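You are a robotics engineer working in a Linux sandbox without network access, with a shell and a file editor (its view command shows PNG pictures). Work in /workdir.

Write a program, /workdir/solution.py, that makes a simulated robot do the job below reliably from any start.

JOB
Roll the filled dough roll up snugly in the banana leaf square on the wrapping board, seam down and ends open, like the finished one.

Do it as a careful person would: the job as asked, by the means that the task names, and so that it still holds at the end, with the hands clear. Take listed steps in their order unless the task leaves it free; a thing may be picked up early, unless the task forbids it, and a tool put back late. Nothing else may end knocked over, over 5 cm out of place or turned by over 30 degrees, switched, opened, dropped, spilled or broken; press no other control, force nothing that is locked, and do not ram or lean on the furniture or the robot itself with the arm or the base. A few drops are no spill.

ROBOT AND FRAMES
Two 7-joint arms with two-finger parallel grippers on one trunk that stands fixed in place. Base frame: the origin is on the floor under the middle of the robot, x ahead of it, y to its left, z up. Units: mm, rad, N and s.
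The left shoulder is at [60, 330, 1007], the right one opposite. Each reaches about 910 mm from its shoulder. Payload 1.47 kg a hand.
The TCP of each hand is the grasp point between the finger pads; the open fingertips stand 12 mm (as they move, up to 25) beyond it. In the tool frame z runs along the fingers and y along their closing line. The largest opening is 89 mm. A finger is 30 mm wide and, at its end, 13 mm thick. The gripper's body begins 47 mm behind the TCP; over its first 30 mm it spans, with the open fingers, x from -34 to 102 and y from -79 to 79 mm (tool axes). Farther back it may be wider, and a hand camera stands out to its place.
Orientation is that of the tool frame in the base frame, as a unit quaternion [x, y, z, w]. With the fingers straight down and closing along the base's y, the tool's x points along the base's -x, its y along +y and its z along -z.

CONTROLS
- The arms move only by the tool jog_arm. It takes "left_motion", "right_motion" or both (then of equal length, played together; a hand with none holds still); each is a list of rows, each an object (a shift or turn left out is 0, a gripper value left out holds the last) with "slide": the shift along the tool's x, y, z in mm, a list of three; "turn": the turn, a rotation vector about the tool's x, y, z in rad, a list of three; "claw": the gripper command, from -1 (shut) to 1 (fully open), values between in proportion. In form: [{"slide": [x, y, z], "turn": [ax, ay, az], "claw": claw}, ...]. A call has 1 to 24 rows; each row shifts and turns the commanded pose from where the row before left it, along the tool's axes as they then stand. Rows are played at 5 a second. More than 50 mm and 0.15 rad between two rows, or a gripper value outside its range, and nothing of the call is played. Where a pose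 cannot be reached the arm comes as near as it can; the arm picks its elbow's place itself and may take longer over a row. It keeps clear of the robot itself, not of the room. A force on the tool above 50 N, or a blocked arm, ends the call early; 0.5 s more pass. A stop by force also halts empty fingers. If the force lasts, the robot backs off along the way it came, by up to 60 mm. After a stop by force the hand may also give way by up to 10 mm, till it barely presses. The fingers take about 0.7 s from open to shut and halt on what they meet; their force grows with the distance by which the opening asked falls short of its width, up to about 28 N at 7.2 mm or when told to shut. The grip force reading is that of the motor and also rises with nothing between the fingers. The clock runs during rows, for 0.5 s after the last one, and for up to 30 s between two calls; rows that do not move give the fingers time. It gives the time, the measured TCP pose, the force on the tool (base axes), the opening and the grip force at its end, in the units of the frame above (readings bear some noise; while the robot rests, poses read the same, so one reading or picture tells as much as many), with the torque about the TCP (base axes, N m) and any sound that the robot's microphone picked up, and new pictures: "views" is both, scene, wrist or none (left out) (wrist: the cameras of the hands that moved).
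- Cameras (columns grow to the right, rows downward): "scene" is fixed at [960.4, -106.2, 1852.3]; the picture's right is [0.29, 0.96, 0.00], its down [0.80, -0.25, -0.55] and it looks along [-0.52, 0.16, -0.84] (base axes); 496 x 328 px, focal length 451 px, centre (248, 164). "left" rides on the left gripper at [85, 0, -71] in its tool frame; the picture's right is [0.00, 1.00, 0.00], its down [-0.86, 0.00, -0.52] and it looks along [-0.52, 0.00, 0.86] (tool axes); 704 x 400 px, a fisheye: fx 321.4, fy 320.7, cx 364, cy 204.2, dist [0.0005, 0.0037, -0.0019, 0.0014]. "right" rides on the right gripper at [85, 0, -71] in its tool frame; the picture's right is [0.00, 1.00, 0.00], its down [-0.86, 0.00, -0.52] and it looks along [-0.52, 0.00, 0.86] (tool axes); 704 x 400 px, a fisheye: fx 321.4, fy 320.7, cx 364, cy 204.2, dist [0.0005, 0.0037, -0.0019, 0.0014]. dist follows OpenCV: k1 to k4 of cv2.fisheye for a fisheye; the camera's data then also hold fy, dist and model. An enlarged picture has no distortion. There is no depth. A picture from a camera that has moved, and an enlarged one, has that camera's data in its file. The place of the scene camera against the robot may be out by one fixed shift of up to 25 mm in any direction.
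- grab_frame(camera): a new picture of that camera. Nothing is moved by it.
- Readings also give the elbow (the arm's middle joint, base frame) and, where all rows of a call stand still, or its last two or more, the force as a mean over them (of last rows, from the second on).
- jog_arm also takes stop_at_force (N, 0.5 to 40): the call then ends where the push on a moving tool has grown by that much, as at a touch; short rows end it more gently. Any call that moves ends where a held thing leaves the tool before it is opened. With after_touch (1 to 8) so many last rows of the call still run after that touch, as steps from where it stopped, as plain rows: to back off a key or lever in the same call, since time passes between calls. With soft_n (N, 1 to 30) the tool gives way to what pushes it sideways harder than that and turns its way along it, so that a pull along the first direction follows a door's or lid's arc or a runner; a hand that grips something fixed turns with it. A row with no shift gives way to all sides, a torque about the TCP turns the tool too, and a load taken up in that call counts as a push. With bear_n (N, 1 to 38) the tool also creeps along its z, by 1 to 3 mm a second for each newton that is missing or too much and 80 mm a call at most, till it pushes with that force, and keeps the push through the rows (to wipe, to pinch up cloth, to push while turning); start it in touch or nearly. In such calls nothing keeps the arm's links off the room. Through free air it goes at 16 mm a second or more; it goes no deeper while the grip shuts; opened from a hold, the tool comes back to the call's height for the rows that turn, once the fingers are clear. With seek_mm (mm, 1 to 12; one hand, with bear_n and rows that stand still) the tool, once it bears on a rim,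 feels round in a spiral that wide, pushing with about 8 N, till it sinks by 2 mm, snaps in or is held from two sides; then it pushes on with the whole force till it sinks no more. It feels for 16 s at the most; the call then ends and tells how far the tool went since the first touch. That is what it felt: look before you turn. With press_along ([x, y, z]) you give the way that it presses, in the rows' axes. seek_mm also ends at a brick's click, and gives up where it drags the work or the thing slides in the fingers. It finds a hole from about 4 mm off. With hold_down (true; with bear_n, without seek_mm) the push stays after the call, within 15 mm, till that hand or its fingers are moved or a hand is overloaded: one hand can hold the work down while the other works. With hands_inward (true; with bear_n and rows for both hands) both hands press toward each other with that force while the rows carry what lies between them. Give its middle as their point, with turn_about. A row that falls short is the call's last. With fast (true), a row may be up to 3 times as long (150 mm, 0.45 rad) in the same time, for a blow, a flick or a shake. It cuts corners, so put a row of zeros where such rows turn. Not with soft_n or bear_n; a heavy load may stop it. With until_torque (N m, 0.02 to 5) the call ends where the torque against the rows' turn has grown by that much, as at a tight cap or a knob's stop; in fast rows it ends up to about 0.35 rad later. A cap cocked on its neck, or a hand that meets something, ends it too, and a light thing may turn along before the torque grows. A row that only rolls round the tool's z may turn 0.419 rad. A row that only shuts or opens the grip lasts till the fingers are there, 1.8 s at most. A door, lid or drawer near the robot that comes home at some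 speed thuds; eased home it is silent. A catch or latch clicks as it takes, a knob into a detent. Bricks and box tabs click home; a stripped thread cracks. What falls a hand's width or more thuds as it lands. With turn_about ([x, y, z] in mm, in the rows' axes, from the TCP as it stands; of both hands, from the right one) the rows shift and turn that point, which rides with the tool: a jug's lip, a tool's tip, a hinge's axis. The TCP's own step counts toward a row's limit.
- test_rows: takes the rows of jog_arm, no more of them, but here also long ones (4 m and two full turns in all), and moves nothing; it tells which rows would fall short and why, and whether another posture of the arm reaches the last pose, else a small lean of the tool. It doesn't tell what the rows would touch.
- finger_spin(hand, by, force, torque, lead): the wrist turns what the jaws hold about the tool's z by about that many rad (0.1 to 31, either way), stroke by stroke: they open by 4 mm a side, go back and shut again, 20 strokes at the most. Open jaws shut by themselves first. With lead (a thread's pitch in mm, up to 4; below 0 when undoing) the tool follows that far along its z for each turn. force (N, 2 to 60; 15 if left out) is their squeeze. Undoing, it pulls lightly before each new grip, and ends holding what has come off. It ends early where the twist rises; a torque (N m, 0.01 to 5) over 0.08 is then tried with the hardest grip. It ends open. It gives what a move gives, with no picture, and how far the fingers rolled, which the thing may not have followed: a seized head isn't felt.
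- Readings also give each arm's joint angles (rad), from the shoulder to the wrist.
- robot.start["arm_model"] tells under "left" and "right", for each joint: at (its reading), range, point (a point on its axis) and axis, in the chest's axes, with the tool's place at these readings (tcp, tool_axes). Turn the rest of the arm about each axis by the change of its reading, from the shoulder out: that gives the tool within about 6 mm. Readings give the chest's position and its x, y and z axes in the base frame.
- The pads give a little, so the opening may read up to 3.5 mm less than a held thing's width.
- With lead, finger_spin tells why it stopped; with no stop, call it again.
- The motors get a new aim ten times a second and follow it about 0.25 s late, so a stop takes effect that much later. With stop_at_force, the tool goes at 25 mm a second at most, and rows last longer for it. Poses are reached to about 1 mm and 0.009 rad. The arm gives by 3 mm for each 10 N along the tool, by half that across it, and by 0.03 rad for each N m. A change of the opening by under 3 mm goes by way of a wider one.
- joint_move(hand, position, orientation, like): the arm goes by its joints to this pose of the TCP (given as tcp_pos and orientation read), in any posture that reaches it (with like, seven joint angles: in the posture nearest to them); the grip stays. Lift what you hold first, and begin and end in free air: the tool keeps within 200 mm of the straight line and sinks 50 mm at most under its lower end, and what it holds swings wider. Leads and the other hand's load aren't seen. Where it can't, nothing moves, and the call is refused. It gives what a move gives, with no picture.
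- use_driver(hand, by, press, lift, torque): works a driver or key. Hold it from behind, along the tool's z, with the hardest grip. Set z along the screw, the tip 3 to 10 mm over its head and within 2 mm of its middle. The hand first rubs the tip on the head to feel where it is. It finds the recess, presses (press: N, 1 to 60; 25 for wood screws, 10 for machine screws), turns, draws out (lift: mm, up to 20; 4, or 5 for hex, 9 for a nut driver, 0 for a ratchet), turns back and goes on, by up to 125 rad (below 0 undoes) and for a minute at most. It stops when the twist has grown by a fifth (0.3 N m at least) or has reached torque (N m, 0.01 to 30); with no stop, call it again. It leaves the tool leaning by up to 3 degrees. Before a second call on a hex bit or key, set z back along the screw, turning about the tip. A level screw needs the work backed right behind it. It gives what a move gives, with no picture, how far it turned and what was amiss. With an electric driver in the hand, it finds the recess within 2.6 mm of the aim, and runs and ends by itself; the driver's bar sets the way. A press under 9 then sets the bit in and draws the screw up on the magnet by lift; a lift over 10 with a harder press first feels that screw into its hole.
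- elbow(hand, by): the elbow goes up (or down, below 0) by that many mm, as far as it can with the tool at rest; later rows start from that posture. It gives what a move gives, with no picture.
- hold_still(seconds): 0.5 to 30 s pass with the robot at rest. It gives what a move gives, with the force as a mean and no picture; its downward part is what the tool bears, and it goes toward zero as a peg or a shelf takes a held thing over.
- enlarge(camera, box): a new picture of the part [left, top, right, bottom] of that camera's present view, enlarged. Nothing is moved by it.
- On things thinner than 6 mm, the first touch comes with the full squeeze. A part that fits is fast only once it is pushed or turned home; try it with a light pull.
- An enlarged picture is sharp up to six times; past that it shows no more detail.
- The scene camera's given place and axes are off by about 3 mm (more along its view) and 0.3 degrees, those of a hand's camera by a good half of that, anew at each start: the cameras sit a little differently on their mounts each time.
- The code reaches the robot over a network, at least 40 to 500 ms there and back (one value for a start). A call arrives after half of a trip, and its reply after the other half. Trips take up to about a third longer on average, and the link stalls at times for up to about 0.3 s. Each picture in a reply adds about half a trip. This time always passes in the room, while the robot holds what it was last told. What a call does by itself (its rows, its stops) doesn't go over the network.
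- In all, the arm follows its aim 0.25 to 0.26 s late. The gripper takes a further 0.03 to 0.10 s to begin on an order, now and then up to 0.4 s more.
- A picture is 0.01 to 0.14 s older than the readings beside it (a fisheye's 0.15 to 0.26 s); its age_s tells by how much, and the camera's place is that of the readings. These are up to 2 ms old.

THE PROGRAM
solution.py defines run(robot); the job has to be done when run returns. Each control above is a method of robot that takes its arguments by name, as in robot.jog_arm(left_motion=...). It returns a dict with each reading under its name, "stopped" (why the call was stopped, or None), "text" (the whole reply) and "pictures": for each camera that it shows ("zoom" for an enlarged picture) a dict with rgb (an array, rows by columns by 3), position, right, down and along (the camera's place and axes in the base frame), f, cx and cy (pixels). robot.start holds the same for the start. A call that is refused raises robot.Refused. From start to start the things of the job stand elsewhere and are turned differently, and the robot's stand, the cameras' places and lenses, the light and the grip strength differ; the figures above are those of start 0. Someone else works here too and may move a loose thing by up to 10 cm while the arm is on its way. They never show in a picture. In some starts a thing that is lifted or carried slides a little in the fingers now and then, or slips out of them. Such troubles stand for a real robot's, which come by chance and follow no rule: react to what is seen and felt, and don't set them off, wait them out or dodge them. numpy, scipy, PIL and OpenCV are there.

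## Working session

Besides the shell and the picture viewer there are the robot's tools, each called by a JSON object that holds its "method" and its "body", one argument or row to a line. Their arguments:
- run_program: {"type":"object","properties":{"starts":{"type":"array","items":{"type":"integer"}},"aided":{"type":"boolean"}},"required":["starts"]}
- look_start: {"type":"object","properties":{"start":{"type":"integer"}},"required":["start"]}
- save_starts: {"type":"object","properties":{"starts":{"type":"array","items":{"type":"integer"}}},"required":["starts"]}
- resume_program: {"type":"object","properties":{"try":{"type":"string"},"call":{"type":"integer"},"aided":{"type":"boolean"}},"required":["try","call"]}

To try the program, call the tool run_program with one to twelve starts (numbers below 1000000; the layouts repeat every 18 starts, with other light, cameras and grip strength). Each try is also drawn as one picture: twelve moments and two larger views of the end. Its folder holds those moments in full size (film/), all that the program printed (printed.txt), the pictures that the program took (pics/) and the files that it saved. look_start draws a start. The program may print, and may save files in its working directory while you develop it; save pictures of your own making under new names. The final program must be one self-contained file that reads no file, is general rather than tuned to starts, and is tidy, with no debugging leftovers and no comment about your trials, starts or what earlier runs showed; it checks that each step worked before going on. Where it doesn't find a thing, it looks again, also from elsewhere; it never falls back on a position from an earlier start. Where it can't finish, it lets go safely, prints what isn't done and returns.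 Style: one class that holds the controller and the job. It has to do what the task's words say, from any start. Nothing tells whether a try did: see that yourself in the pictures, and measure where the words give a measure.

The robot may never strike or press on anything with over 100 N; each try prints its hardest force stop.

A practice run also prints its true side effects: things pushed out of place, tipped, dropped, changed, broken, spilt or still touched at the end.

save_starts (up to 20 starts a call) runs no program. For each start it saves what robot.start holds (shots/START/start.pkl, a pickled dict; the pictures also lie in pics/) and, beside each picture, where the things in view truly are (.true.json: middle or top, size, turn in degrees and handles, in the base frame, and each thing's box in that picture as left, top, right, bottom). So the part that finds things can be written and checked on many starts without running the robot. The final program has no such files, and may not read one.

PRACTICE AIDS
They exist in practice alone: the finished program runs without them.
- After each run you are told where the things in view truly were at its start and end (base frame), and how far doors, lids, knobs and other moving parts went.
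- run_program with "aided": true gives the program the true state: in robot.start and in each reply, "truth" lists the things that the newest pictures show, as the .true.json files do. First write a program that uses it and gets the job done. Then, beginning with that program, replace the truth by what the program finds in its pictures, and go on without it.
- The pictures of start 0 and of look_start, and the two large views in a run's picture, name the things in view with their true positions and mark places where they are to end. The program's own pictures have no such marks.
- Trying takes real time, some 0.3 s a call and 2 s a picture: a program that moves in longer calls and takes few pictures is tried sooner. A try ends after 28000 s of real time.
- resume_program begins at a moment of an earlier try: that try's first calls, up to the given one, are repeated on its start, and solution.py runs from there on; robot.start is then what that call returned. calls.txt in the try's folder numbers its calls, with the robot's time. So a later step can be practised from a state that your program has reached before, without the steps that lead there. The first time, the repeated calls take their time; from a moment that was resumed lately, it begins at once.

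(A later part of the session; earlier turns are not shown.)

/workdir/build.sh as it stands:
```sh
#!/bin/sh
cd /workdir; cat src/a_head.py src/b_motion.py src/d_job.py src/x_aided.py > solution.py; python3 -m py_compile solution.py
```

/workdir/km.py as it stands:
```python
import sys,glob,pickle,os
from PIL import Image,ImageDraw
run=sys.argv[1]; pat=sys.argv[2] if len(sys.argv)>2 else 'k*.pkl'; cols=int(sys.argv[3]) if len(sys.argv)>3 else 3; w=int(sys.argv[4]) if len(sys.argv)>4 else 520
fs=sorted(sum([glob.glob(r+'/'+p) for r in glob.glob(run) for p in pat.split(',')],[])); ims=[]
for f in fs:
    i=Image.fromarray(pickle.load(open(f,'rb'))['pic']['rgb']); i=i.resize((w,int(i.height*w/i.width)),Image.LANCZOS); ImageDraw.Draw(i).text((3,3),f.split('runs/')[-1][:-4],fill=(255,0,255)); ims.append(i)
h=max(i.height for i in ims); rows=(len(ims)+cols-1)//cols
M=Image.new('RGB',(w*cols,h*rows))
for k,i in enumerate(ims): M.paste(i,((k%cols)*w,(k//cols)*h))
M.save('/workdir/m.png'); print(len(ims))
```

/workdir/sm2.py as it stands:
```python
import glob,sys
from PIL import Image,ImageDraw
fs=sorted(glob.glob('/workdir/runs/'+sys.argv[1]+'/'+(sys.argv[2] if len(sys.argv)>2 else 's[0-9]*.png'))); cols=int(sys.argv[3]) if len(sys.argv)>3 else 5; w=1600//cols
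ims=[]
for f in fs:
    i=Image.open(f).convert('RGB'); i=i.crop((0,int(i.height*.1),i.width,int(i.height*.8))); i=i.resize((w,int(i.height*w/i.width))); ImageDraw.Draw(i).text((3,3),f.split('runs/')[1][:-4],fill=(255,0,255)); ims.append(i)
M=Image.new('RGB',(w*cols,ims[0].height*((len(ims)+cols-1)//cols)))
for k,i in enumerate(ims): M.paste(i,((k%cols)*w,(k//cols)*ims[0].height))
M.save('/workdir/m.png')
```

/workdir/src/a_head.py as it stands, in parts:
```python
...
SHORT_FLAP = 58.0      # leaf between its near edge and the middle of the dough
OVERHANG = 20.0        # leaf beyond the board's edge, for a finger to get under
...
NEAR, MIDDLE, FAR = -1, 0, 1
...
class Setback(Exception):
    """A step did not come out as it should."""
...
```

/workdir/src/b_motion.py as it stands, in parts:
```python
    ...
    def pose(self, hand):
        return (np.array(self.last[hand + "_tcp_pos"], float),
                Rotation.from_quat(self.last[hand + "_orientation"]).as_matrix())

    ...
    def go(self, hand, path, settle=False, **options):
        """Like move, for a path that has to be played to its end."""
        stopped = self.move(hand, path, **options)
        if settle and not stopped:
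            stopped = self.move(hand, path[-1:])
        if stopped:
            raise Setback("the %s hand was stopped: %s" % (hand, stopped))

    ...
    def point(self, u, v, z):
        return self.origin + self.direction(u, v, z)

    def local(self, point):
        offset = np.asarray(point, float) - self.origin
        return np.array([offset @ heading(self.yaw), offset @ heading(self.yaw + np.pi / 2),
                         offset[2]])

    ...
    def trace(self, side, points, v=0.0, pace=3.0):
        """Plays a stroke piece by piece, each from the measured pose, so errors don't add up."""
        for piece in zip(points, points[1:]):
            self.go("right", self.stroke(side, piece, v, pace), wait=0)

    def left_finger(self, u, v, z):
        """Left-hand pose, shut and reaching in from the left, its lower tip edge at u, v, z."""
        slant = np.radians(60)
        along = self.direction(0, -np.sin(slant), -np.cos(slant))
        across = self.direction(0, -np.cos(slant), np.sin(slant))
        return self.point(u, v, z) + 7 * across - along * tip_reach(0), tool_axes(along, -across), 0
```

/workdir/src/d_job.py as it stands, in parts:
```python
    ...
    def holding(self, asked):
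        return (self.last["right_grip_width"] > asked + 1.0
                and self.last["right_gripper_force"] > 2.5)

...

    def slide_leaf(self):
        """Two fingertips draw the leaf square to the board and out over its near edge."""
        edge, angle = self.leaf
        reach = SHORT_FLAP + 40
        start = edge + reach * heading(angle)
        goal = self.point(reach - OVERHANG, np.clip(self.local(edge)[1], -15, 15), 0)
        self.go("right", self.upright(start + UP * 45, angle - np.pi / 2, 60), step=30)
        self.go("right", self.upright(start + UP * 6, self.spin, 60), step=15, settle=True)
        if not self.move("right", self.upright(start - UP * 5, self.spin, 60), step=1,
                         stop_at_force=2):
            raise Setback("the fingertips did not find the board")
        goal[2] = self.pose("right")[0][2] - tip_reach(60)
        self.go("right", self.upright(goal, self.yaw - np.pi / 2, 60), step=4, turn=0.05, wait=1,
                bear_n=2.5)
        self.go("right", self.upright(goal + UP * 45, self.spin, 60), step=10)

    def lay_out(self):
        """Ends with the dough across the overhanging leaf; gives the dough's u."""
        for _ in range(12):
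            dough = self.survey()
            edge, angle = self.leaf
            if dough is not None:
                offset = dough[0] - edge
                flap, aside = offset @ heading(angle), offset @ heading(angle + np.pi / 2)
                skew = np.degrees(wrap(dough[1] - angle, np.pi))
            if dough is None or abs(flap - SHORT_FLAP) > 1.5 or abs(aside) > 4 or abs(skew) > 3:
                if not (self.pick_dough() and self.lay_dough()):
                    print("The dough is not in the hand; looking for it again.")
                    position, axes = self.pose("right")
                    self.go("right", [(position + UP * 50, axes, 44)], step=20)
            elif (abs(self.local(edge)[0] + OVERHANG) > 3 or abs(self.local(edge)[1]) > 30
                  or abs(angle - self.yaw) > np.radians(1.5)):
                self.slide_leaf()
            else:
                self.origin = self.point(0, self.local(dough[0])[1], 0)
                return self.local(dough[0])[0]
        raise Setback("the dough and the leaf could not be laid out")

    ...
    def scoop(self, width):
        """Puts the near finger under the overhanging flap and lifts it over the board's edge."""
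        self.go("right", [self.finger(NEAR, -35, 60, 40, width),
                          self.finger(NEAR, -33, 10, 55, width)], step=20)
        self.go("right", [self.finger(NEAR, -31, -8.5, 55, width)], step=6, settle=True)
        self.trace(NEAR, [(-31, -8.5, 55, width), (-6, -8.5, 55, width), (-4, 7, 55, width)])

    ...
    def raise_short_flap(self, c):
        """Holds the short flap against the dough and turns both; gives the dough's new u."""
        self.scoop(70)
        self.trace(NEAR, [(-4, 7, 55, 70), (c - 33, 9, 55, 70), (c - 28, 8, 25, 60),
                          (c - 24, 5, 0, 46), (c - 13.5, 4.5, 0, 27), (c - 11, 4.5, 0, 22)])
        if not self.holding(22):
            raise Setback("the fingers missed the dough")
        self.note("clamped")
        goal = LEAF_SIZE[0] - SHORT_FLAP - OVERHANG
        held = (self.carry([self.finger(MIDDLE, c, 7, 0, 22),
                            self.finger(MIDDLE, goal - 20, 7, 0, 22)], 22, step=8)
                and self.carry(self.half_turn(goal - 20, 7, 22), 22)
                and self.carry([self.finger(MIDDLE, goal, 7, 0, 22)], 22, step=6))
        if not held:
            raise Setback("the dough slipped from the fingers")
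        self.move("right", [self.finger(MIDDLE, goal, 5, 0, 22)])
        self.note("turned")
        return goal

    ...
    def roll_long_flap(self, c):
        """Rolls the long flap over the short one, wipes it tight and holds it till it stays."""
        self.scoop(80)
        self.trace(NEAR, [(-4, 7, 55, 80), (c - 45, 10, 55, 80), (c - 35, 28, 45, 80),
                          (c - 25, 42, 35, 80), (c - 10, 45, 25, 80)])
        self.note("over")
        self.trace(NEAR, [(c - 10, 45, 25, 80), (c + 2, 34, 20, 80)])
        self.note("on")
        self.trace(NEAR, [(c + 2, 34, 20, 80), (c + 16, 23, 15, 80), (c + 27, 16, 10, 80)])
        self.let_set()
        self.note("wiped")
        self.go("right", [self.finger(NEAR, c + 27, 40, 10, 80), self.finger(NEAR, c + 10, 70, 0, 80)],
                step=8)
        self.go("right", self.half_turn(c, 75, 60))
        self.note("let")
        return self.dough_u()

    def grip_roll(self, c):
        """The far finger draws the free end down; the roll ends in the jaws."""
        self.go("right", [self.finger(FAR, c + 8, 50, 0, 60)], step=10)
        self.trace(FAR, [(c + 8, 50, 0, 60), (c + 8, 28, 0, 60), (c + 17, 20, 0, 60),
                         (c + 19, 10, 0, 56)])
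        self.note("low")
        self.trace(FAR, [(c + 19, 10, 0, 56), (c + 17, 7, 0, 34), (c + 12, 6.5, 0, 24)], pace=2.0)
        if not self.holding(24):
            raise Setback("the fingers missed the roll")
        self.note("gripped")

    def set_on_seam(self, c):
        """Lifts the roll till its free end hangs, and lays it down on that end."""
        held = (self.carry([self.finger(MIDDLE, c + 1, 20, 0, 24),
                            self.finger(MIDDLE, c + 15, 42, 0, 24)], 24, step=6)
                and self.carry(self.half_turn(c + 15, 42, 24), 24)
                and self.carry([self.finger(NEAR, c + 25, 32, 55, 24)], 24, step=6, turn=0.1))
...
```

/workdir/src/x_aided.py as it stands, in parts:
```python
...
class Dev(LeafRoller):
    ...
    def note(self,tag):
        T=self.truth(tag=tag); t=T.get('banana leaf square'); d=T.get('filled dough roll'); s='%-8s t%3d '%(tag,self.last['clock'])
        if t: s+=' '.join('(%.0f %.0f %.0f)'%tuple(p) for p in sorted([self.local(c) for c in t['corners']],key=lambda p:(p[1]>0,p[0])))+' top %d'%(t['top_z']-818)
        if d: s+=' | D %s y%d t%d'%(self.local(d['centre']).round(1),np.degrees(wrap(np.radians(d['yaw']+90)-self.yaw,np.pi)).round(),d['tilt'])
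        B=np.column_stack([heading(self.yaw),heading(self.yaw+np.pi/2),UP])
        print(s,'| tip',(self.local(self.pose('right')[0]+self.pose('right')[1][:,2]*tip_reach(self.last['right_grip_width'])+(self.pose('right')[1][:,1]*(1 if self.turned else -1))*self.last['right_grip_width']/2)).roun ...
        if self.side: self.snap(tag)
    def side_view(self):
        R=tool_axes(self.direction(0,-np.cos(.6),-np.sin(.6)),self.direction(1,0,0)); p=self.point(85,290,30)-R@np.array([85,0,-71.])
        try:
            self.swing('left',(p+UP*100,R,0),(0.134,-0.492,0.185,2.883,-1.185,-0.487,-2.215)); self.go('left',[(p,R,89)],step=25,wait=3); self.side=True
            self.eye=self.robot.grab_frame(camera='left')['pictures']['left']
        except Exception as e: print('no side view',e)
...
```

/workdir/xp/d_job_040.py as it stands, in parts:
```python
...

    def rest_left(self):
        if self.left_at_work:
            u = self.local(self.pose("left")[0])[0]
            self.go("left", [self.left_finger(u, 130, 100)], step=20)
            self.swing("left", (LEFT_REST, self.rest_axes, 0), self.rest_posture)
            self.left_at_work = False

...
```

View /workdir/m.png

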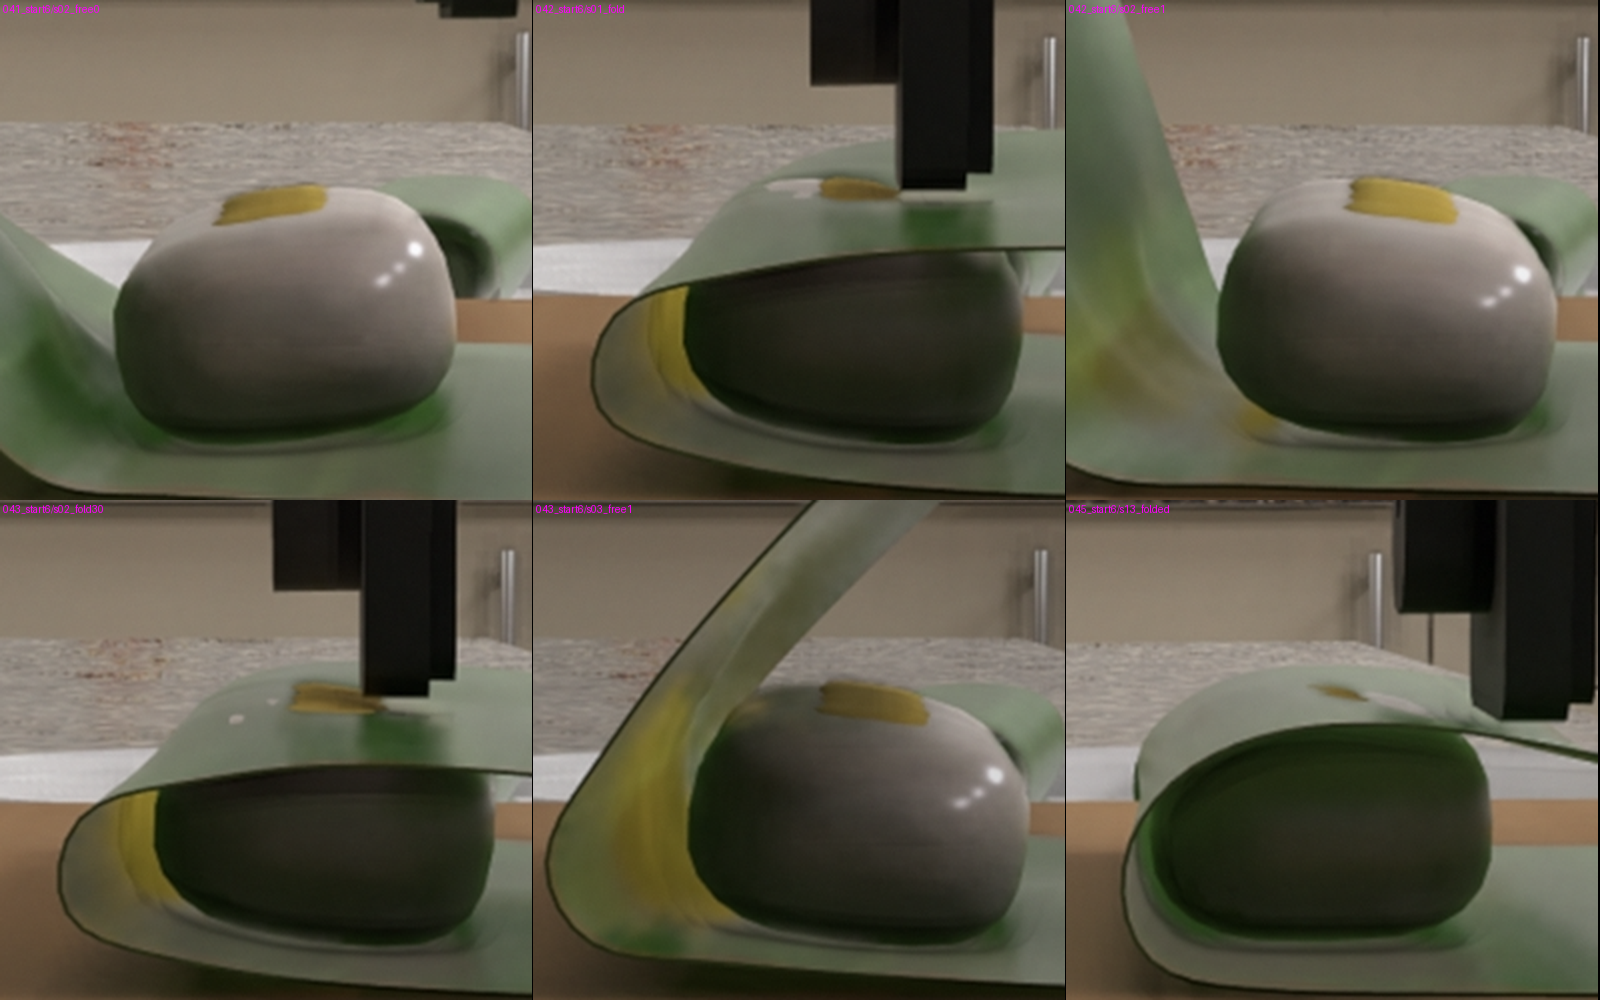

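```bash
cd /workdir; cat > tg.py <<'E'
import glob,sys
from PIL import Image,ImageDraw
runs=sorted(glob.glob('/workdir/runs/'+sys.argv[1])) if ',' not in sys.argv[1] else sum([sorted(glob.glob('/workdir/runs/'+p)) for p in sys.argv[1].split(',')],[])
tags=sys.argv[2].split(','); w=min(400,1680//len(tags)); h=int(w*.62); runs=[r for r in runs if glob.glob(r+'/s[0-9]*.png')]
M=Image.new('RGB',(w*len(tags),h*len(runs)))
for y,r in enumerate(runs):
    for x,t in enumerate(tags):
        f=sorted(glob.glob('%s/s*_%s.png'%(r,t)))
        if not f: continue
        i=Image.open(f[-1]).convert('RGB'); i=i.crop((0,int(i.height*.18),i.width,int(i.height*.8))).resize((w,h),Image.LANCZOS); ImageDraw.Draw(i).text((3,3),f[-1].split('runs/')[1][:-4],fill=(255,0,255)); M.paste(i,(x*w,y*h))
M.save('/workdir/m.png')
E
python3 tg.py '045_start0,045_start6,045_start17' over,on,wiped
```

```text
(no output)
```

View /workdir/m.png

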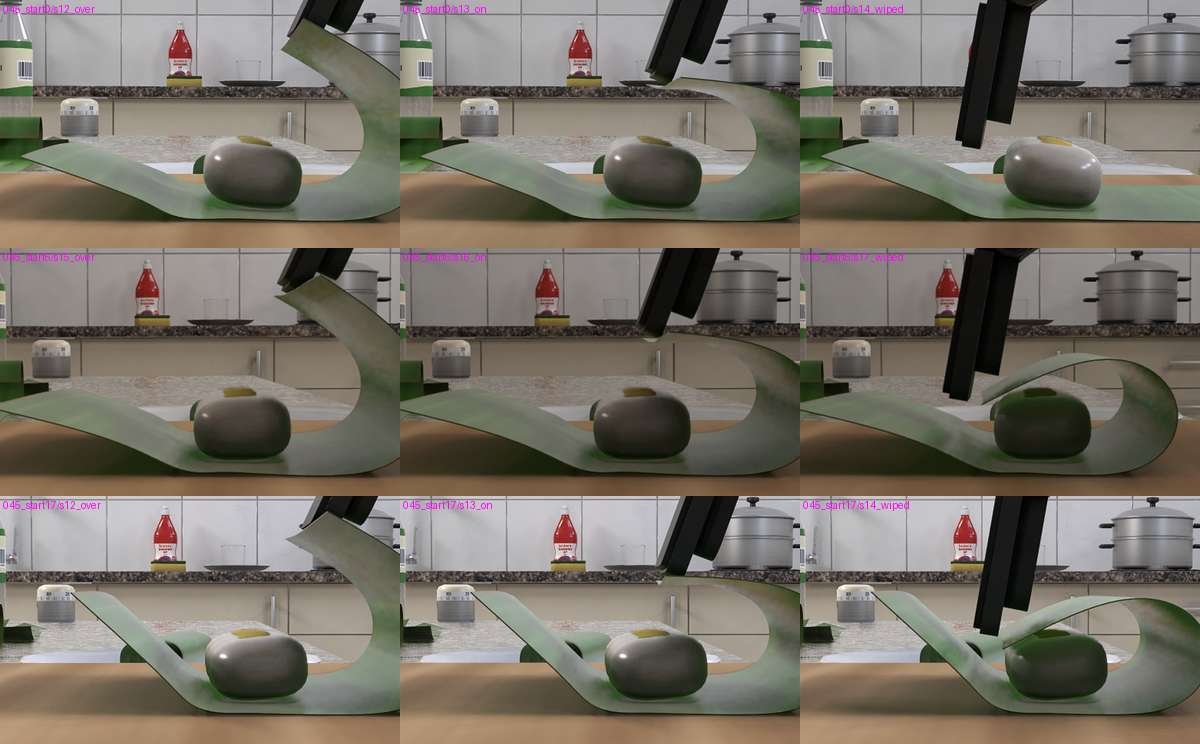

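```bash
cd /workdir; ls runs/039_start3/s*.png | xargs -n1 basename | tr '\n' ' '; python3 sm2.py '039*' 's*.png' 6; sed -n '/def roll_long_flap/,/def set_on_seam/p' runs/039_start3/solution.py
```

```text
s19_gripped.png s21_hanging.png s22_trailing.png s23_down.png s24_end.png     def roll_long_flap(self, c):
        """Rolls the long flap over the short one and draws it tight."""
        self.go("right", [self.finger(NEAR, -35, 90, 10, 80, ASIDE)])
        self.usual_posture = None
        if not self.can_reach("right", [self.finger(NEAR, -33, 10, 55, 80, ASIDE),
                                        self.finger(NEAR, -31, -8.5, 55, 80, ASIDE)]):
            self.usual_posture = self.last["right_joint angles"]
            self.swing("right", self.finger(NEAR, -35, 90, 40, 80, ASIDE), WRIST_OVER)
        self.scoop(80, ASIDE)
        self.go("right", self.stroke(NEAR, [
            (-4, 3, 55, 80), (c - 48, 8, 55, 80), (c - 38, 21, 45, 80), (c - 25, 28, 30, 80),
            (c - 14, 27, 20, 80), (c - 9, 25, 20, 80)], ASIDE))
        self.note("over")
        self.go("left", [self.left_finger(c + 14, 36, 19.5)], step=5)
        self.note("half")
        self.go("right", self.stroke(NEAR, [(c - 9, 25, 20, 80), (c - 2, 23, 15, 80)], ASIDE))
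        self.note("on")
        self.go("left", [self.left_finger(c + 20, 62, 26), self.left_finger(c + 25, 95, 50)],
                step=8)
        self.note("let")
        self.go("right", self.stroke(NEAR, [
            (c - 2, 23, 15, 80), (c + 5, 21, 10, 80), (c + 12, 20, 5, 80)], ASIDE, pace=2.0), wait=1)
        self.note("wiped")
        self.go("right", self.stroke(NEAR, [
            (c + 12, 20, 5, 80), (c + 18, 18.5, 0, 80), (c + 22, 15, 0, 80)], ASIDE, pace=2.0), wait=1)
        self.note("tight")

    def grip_roll(self, c):
        """The left hand pins the long flap while the right takes the roll by its sides."""
        v = ASIDE
        self.go("left", [self.left_finger(c, 70, 60), self.left_finger(c, 18, 36)], step=15)
        self.settle("left")
        self.go("left", [self.left_finger(c, 18, 20)], step=4, wait=1)
        self.go("left", [self.aim["left"] + (None,)], wait=8, bear_n=1.0, hold_down=True,
                press_along=(self.aim["left"][1].T @ -UP).tolist())
        self.note("pinned")
        self.go("right", [self.finger(NEAR, c + 22, 40, 0, 80, v)], step=10)
        if self.usual_posture:
            self.go("right", [self.finger(NEAR, 0, 100, 10, 80, v - 30)])
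            self.swing("right", self.finger(NEAR, -35, 100, 10, 80, v - 30), self.usual_posture)
            self.go("right", [self.finger(FAR, c + 22, 80, 0, 50, v)])
        self.go("right", [self.finger(FAR, c + 22, 40, 0, 50, v)], step=10)
        self.settle("right")
        self.note("lifted")
        self.go("right", self.stroke(FAR, [
            (c + 22, 40, 0, 50), (c + 22, 17, 0, 50), (c + 19, 10, 0, 50), (c + 16, 5.5, 0, 46),
            (c + 15, 5.5, 0, 31), (c + 13, 5.5, 0, 24)], v), wait=1)
        if not self.holding(24):
            raise Setback("the fingers missed the roll")
        self.go("left", [self.left_finger(c, 24, 28), self.left_finger(c, 90, 50)], step=8)
        self.rest_left()
        self.note("gripped")
        self.origin = self.point(0, v, 0)

    def set_on_seam(self, c):
```

View /workdir/m.png

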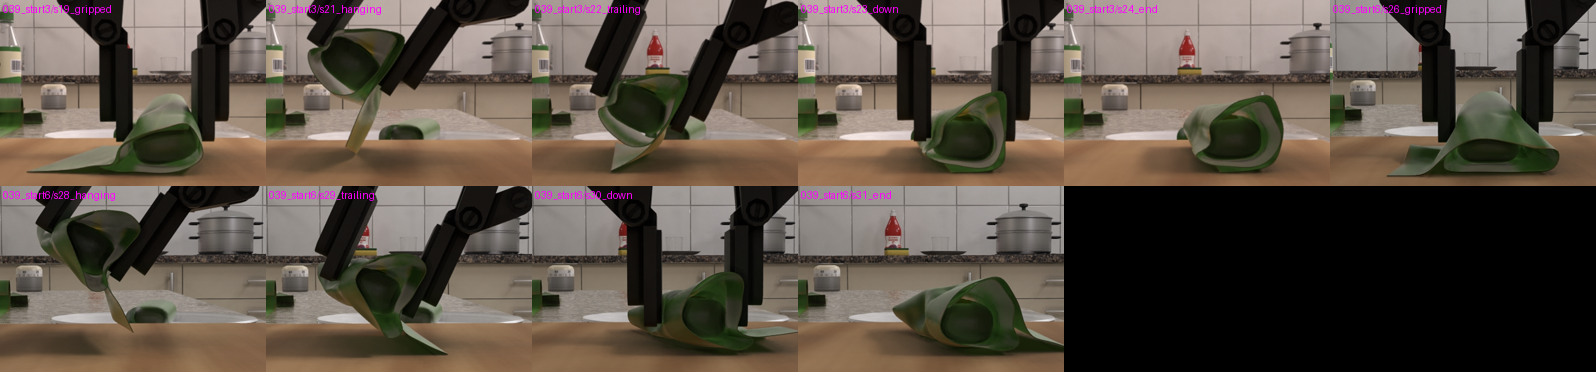

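```bash
cd /workdir; python3 km.py 'runs/045_start3' 'k0[4-9]*,k1[0-1]*' 4 400; python3 - <<'E'
import pickle,glob,numpy as np
for f in sorted(glob.glob('/workdir/runs/045_start3/k*.pkl'))[:13]:
    d=pickle.load(open(f,'rb')); T=d['truth']; print(f[-16:],T.get('banana leaf square',{}).get('centre'),T.get('filled dough roll',{}).get('centre'),T.get('wrapping board',{}).get('centre'))
E
```

```text
8
3/k00_survey.pkl [662.0, -61.0, 818.0] [514.0, 119.0, 813.0] [664.0, -59.0, 809.0]
t3/k01_dough.pkl [662.0, -61.0, 818.0] [514.0, 119.0, 813.0] [664.0, -59.0, 809.0]
t3/k02_dough.pkl [662.0, -61.0, 818.0] [514.0, 119.0, 813.0] [664.0, -59.0, 809.0]
t3/k03_carry.pkl [662.0, -61.0, 818.0] [650.0, -73.0, 866.0] [664.0, -59.0, 809.0]
3/k04_survey.pkl [662.0, -61.0, 818.0] [651.0, -72.0, 827.0] [664.0, -59.0, 809.0]
3/k05_survey.pkl [637.0, -88.0, 818.0] [626.0, -98.0, 827.0] [664.0, -59.0, 809.0]
t3/k06_dough.pkl [637.0, -88.0, 818.0] [626.0, -98.0, 827.0] [664.0, -59.0, 809.0]
t3/k07_dough.pkl [637.0, -88.0, 818.0] [626.0, -98.0, 827.0] [664.0, -59.0, 809.0]
t3/k08_carry.pkl [636.0, -90.0, 818.0] [627.0, -100.0, 859.0] [664.0, -59.0, 809.0]
3/k09_survey.pkl [613.0, -112.0, 814.0] [624.0, -102.0, 827.0] [664.0, -59.0, 809.0]
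t3/k10_dough.pkl [613.0, -112.0, 814.0] [624.0, -102.0, 827.0] [664.0, -59.0, 809.0]
t3/k11_dough.pkl [613.0, -112.0, 814.0] [624.0, -102.0, 827.0] [664.0, -59.0, 809.0]
t3/k12_carry.pkl [605.0, -167.0, 20.0] [601.0, -123.0, 860.0] [664.0, -59.0, 809.0]
```

View /workdir/m.png

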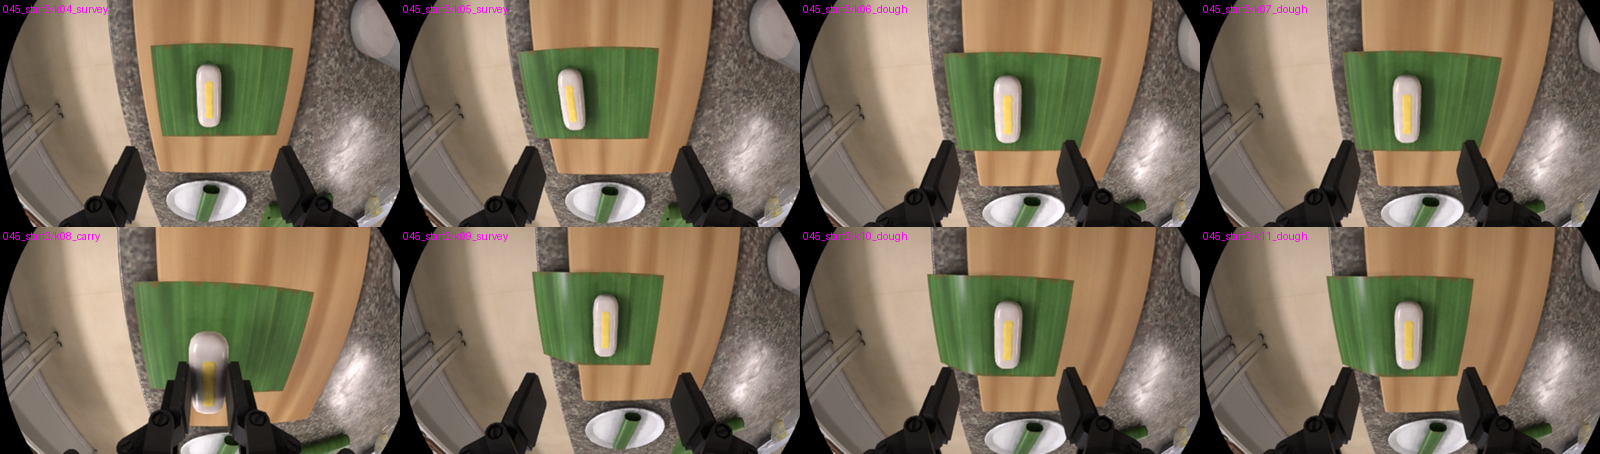

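```bash
cd /workdir; cp src/d_job.py xp/d_job_045.py; cp xp/d_job_040.py src/d_job.py; python3 - <<'E'
s=open('src/d_job.py').read()
def sub(a,b):
    global s
    assert s.count(a)==1,a
    s=s.replace(a,b)
sub('''    def slide_leaf(self):
        """Two fingertips draw the leaf square to the board and out over its near edge."""''','''    def slide_leaf(self, edge_u):
        """Two fingertips draw the leaf square to the board, with its near edge at edge_u."""''')
sub("self.point(reach - OVERHANG,","self.point(reach + edge_u,")
sub('''            if dough is None or abs(flap - SHORT_FLAP) > 1.5 or abs(aside) > 4 or abs(skew) > 3:
                if not''','''            overhangs = self.local(edge)[0] < -5
            slack = 1.5 if overhangs else 0.0
            if (dough is None or abs(flap - SHORT_FLAP) > 1.5 + slack or abs(aside) > 4 + slack
                    or abs(skew) > 3 + slack):
                if overhangs:
                    self.slide_leaf(20)      # without the dough's weight it would slip off
                elif not''')
sub("self.slide_leaf()","self.slide_leaf(-OVERHANG)")
sub('''(c - 33, 9, 55, 70), (c - 28, 8, 25, 60),
                          (c - 24, 5, 0, 46), (c - 13.5, 4.5, 0, 27), (c - 11, 4.5, 0, 22)])''','''(c - 21, 9, 55, 70), (c - 17, 6.5, 30, 60),
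                          (c - 15, 5, 0, 45), (c - 13.5, 5, 0, 27), (c - 11, 5, 0, 22.5)])''')
a=s.index('        self.scoop(80)'); b=s.index('    def set_on_seam')
s=s[:a]+'''        self.scoop(80)
        self.trace(NEAR, [(-4, 7, 55, 80), (c - 48, 9, 55, 80), (c - 38, 19, 45, 80),
                          (c - 26, 27, 30, 80), (c - 16, 26, 20, 80), (c - 11, 21, 20, 80)])
        self.note("over")
        self.go("left", [self.left_finger(c + 12, 40, 19.5)], step=5, wait=0)
        self.trace(NEAR, [(c - 11, 21, 20, 80), (c - 5, 21, 15, 80)])
        self.note("on")
        self.go("left", [self.left_finger(c + 16, 62, 24), self.left_finger(c + 25, 95, 50)],
                step=8)
        self.rest_left()
        self.note("let")

    def grip_roll(self, c):
        """The far finger takes the flap over and draws it tight; the roll ends in the jaws."""
        self.trace(NEAR, [(c - 5, 21, 15, 80), (c + 11, 21.5, 10, 80)])
        self.note("wiped")
        self.trace(NEAR, [(c + 11, 21.5, 10, 80), (c + 11, 21.5, 8, 2)])
        self.trace(FAR, [(c + 13, 21.8, 8, 2), (c + 13, 21.5, -5, 2), (c + 13, 22, -5, 46)])
        self.note("handed")
        self.trace(FAR, [(c + 13, 22, -5, 46), (c + 13, 22.5, 20, 46)])
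        self.note("low")
        self.trace(NEAR, [(c - 30.2, 6.8, 20, 46), (c - 15, 6.5, 26, 33)], pace=2.0)
        self.note("squashed")
        self.trace(NEAR, [(c - 15, 6.5, 26, 33), (c - 14.5, 6.5, 15, 35), (c - 14, 7, 0, 32)], pace=2.0)
        self.note("round")
        self.trace(NEAR, [(c - 14, 7, 0, 32), (c - 12, 7, 0, 24)], pace=2.0)
        if not self.holding(24):
            raise Setback("the fingers missed the roll")
        self.note("gripped")

'''+s[b:]
open('src/d_job.py','w').write(s)
s=open('src/x_aided.py').read()
sub('''    def side_view(self):
''','''    def rest_left(self):
        u=self.local(self.pose('left')[0])[0]
        self.go("left", [self.left_finger(u, 130, 100)], step=20)
''')
open('src/x_aided.py','w').write(s)
E
./build.sh
```

```text
(no output)
```

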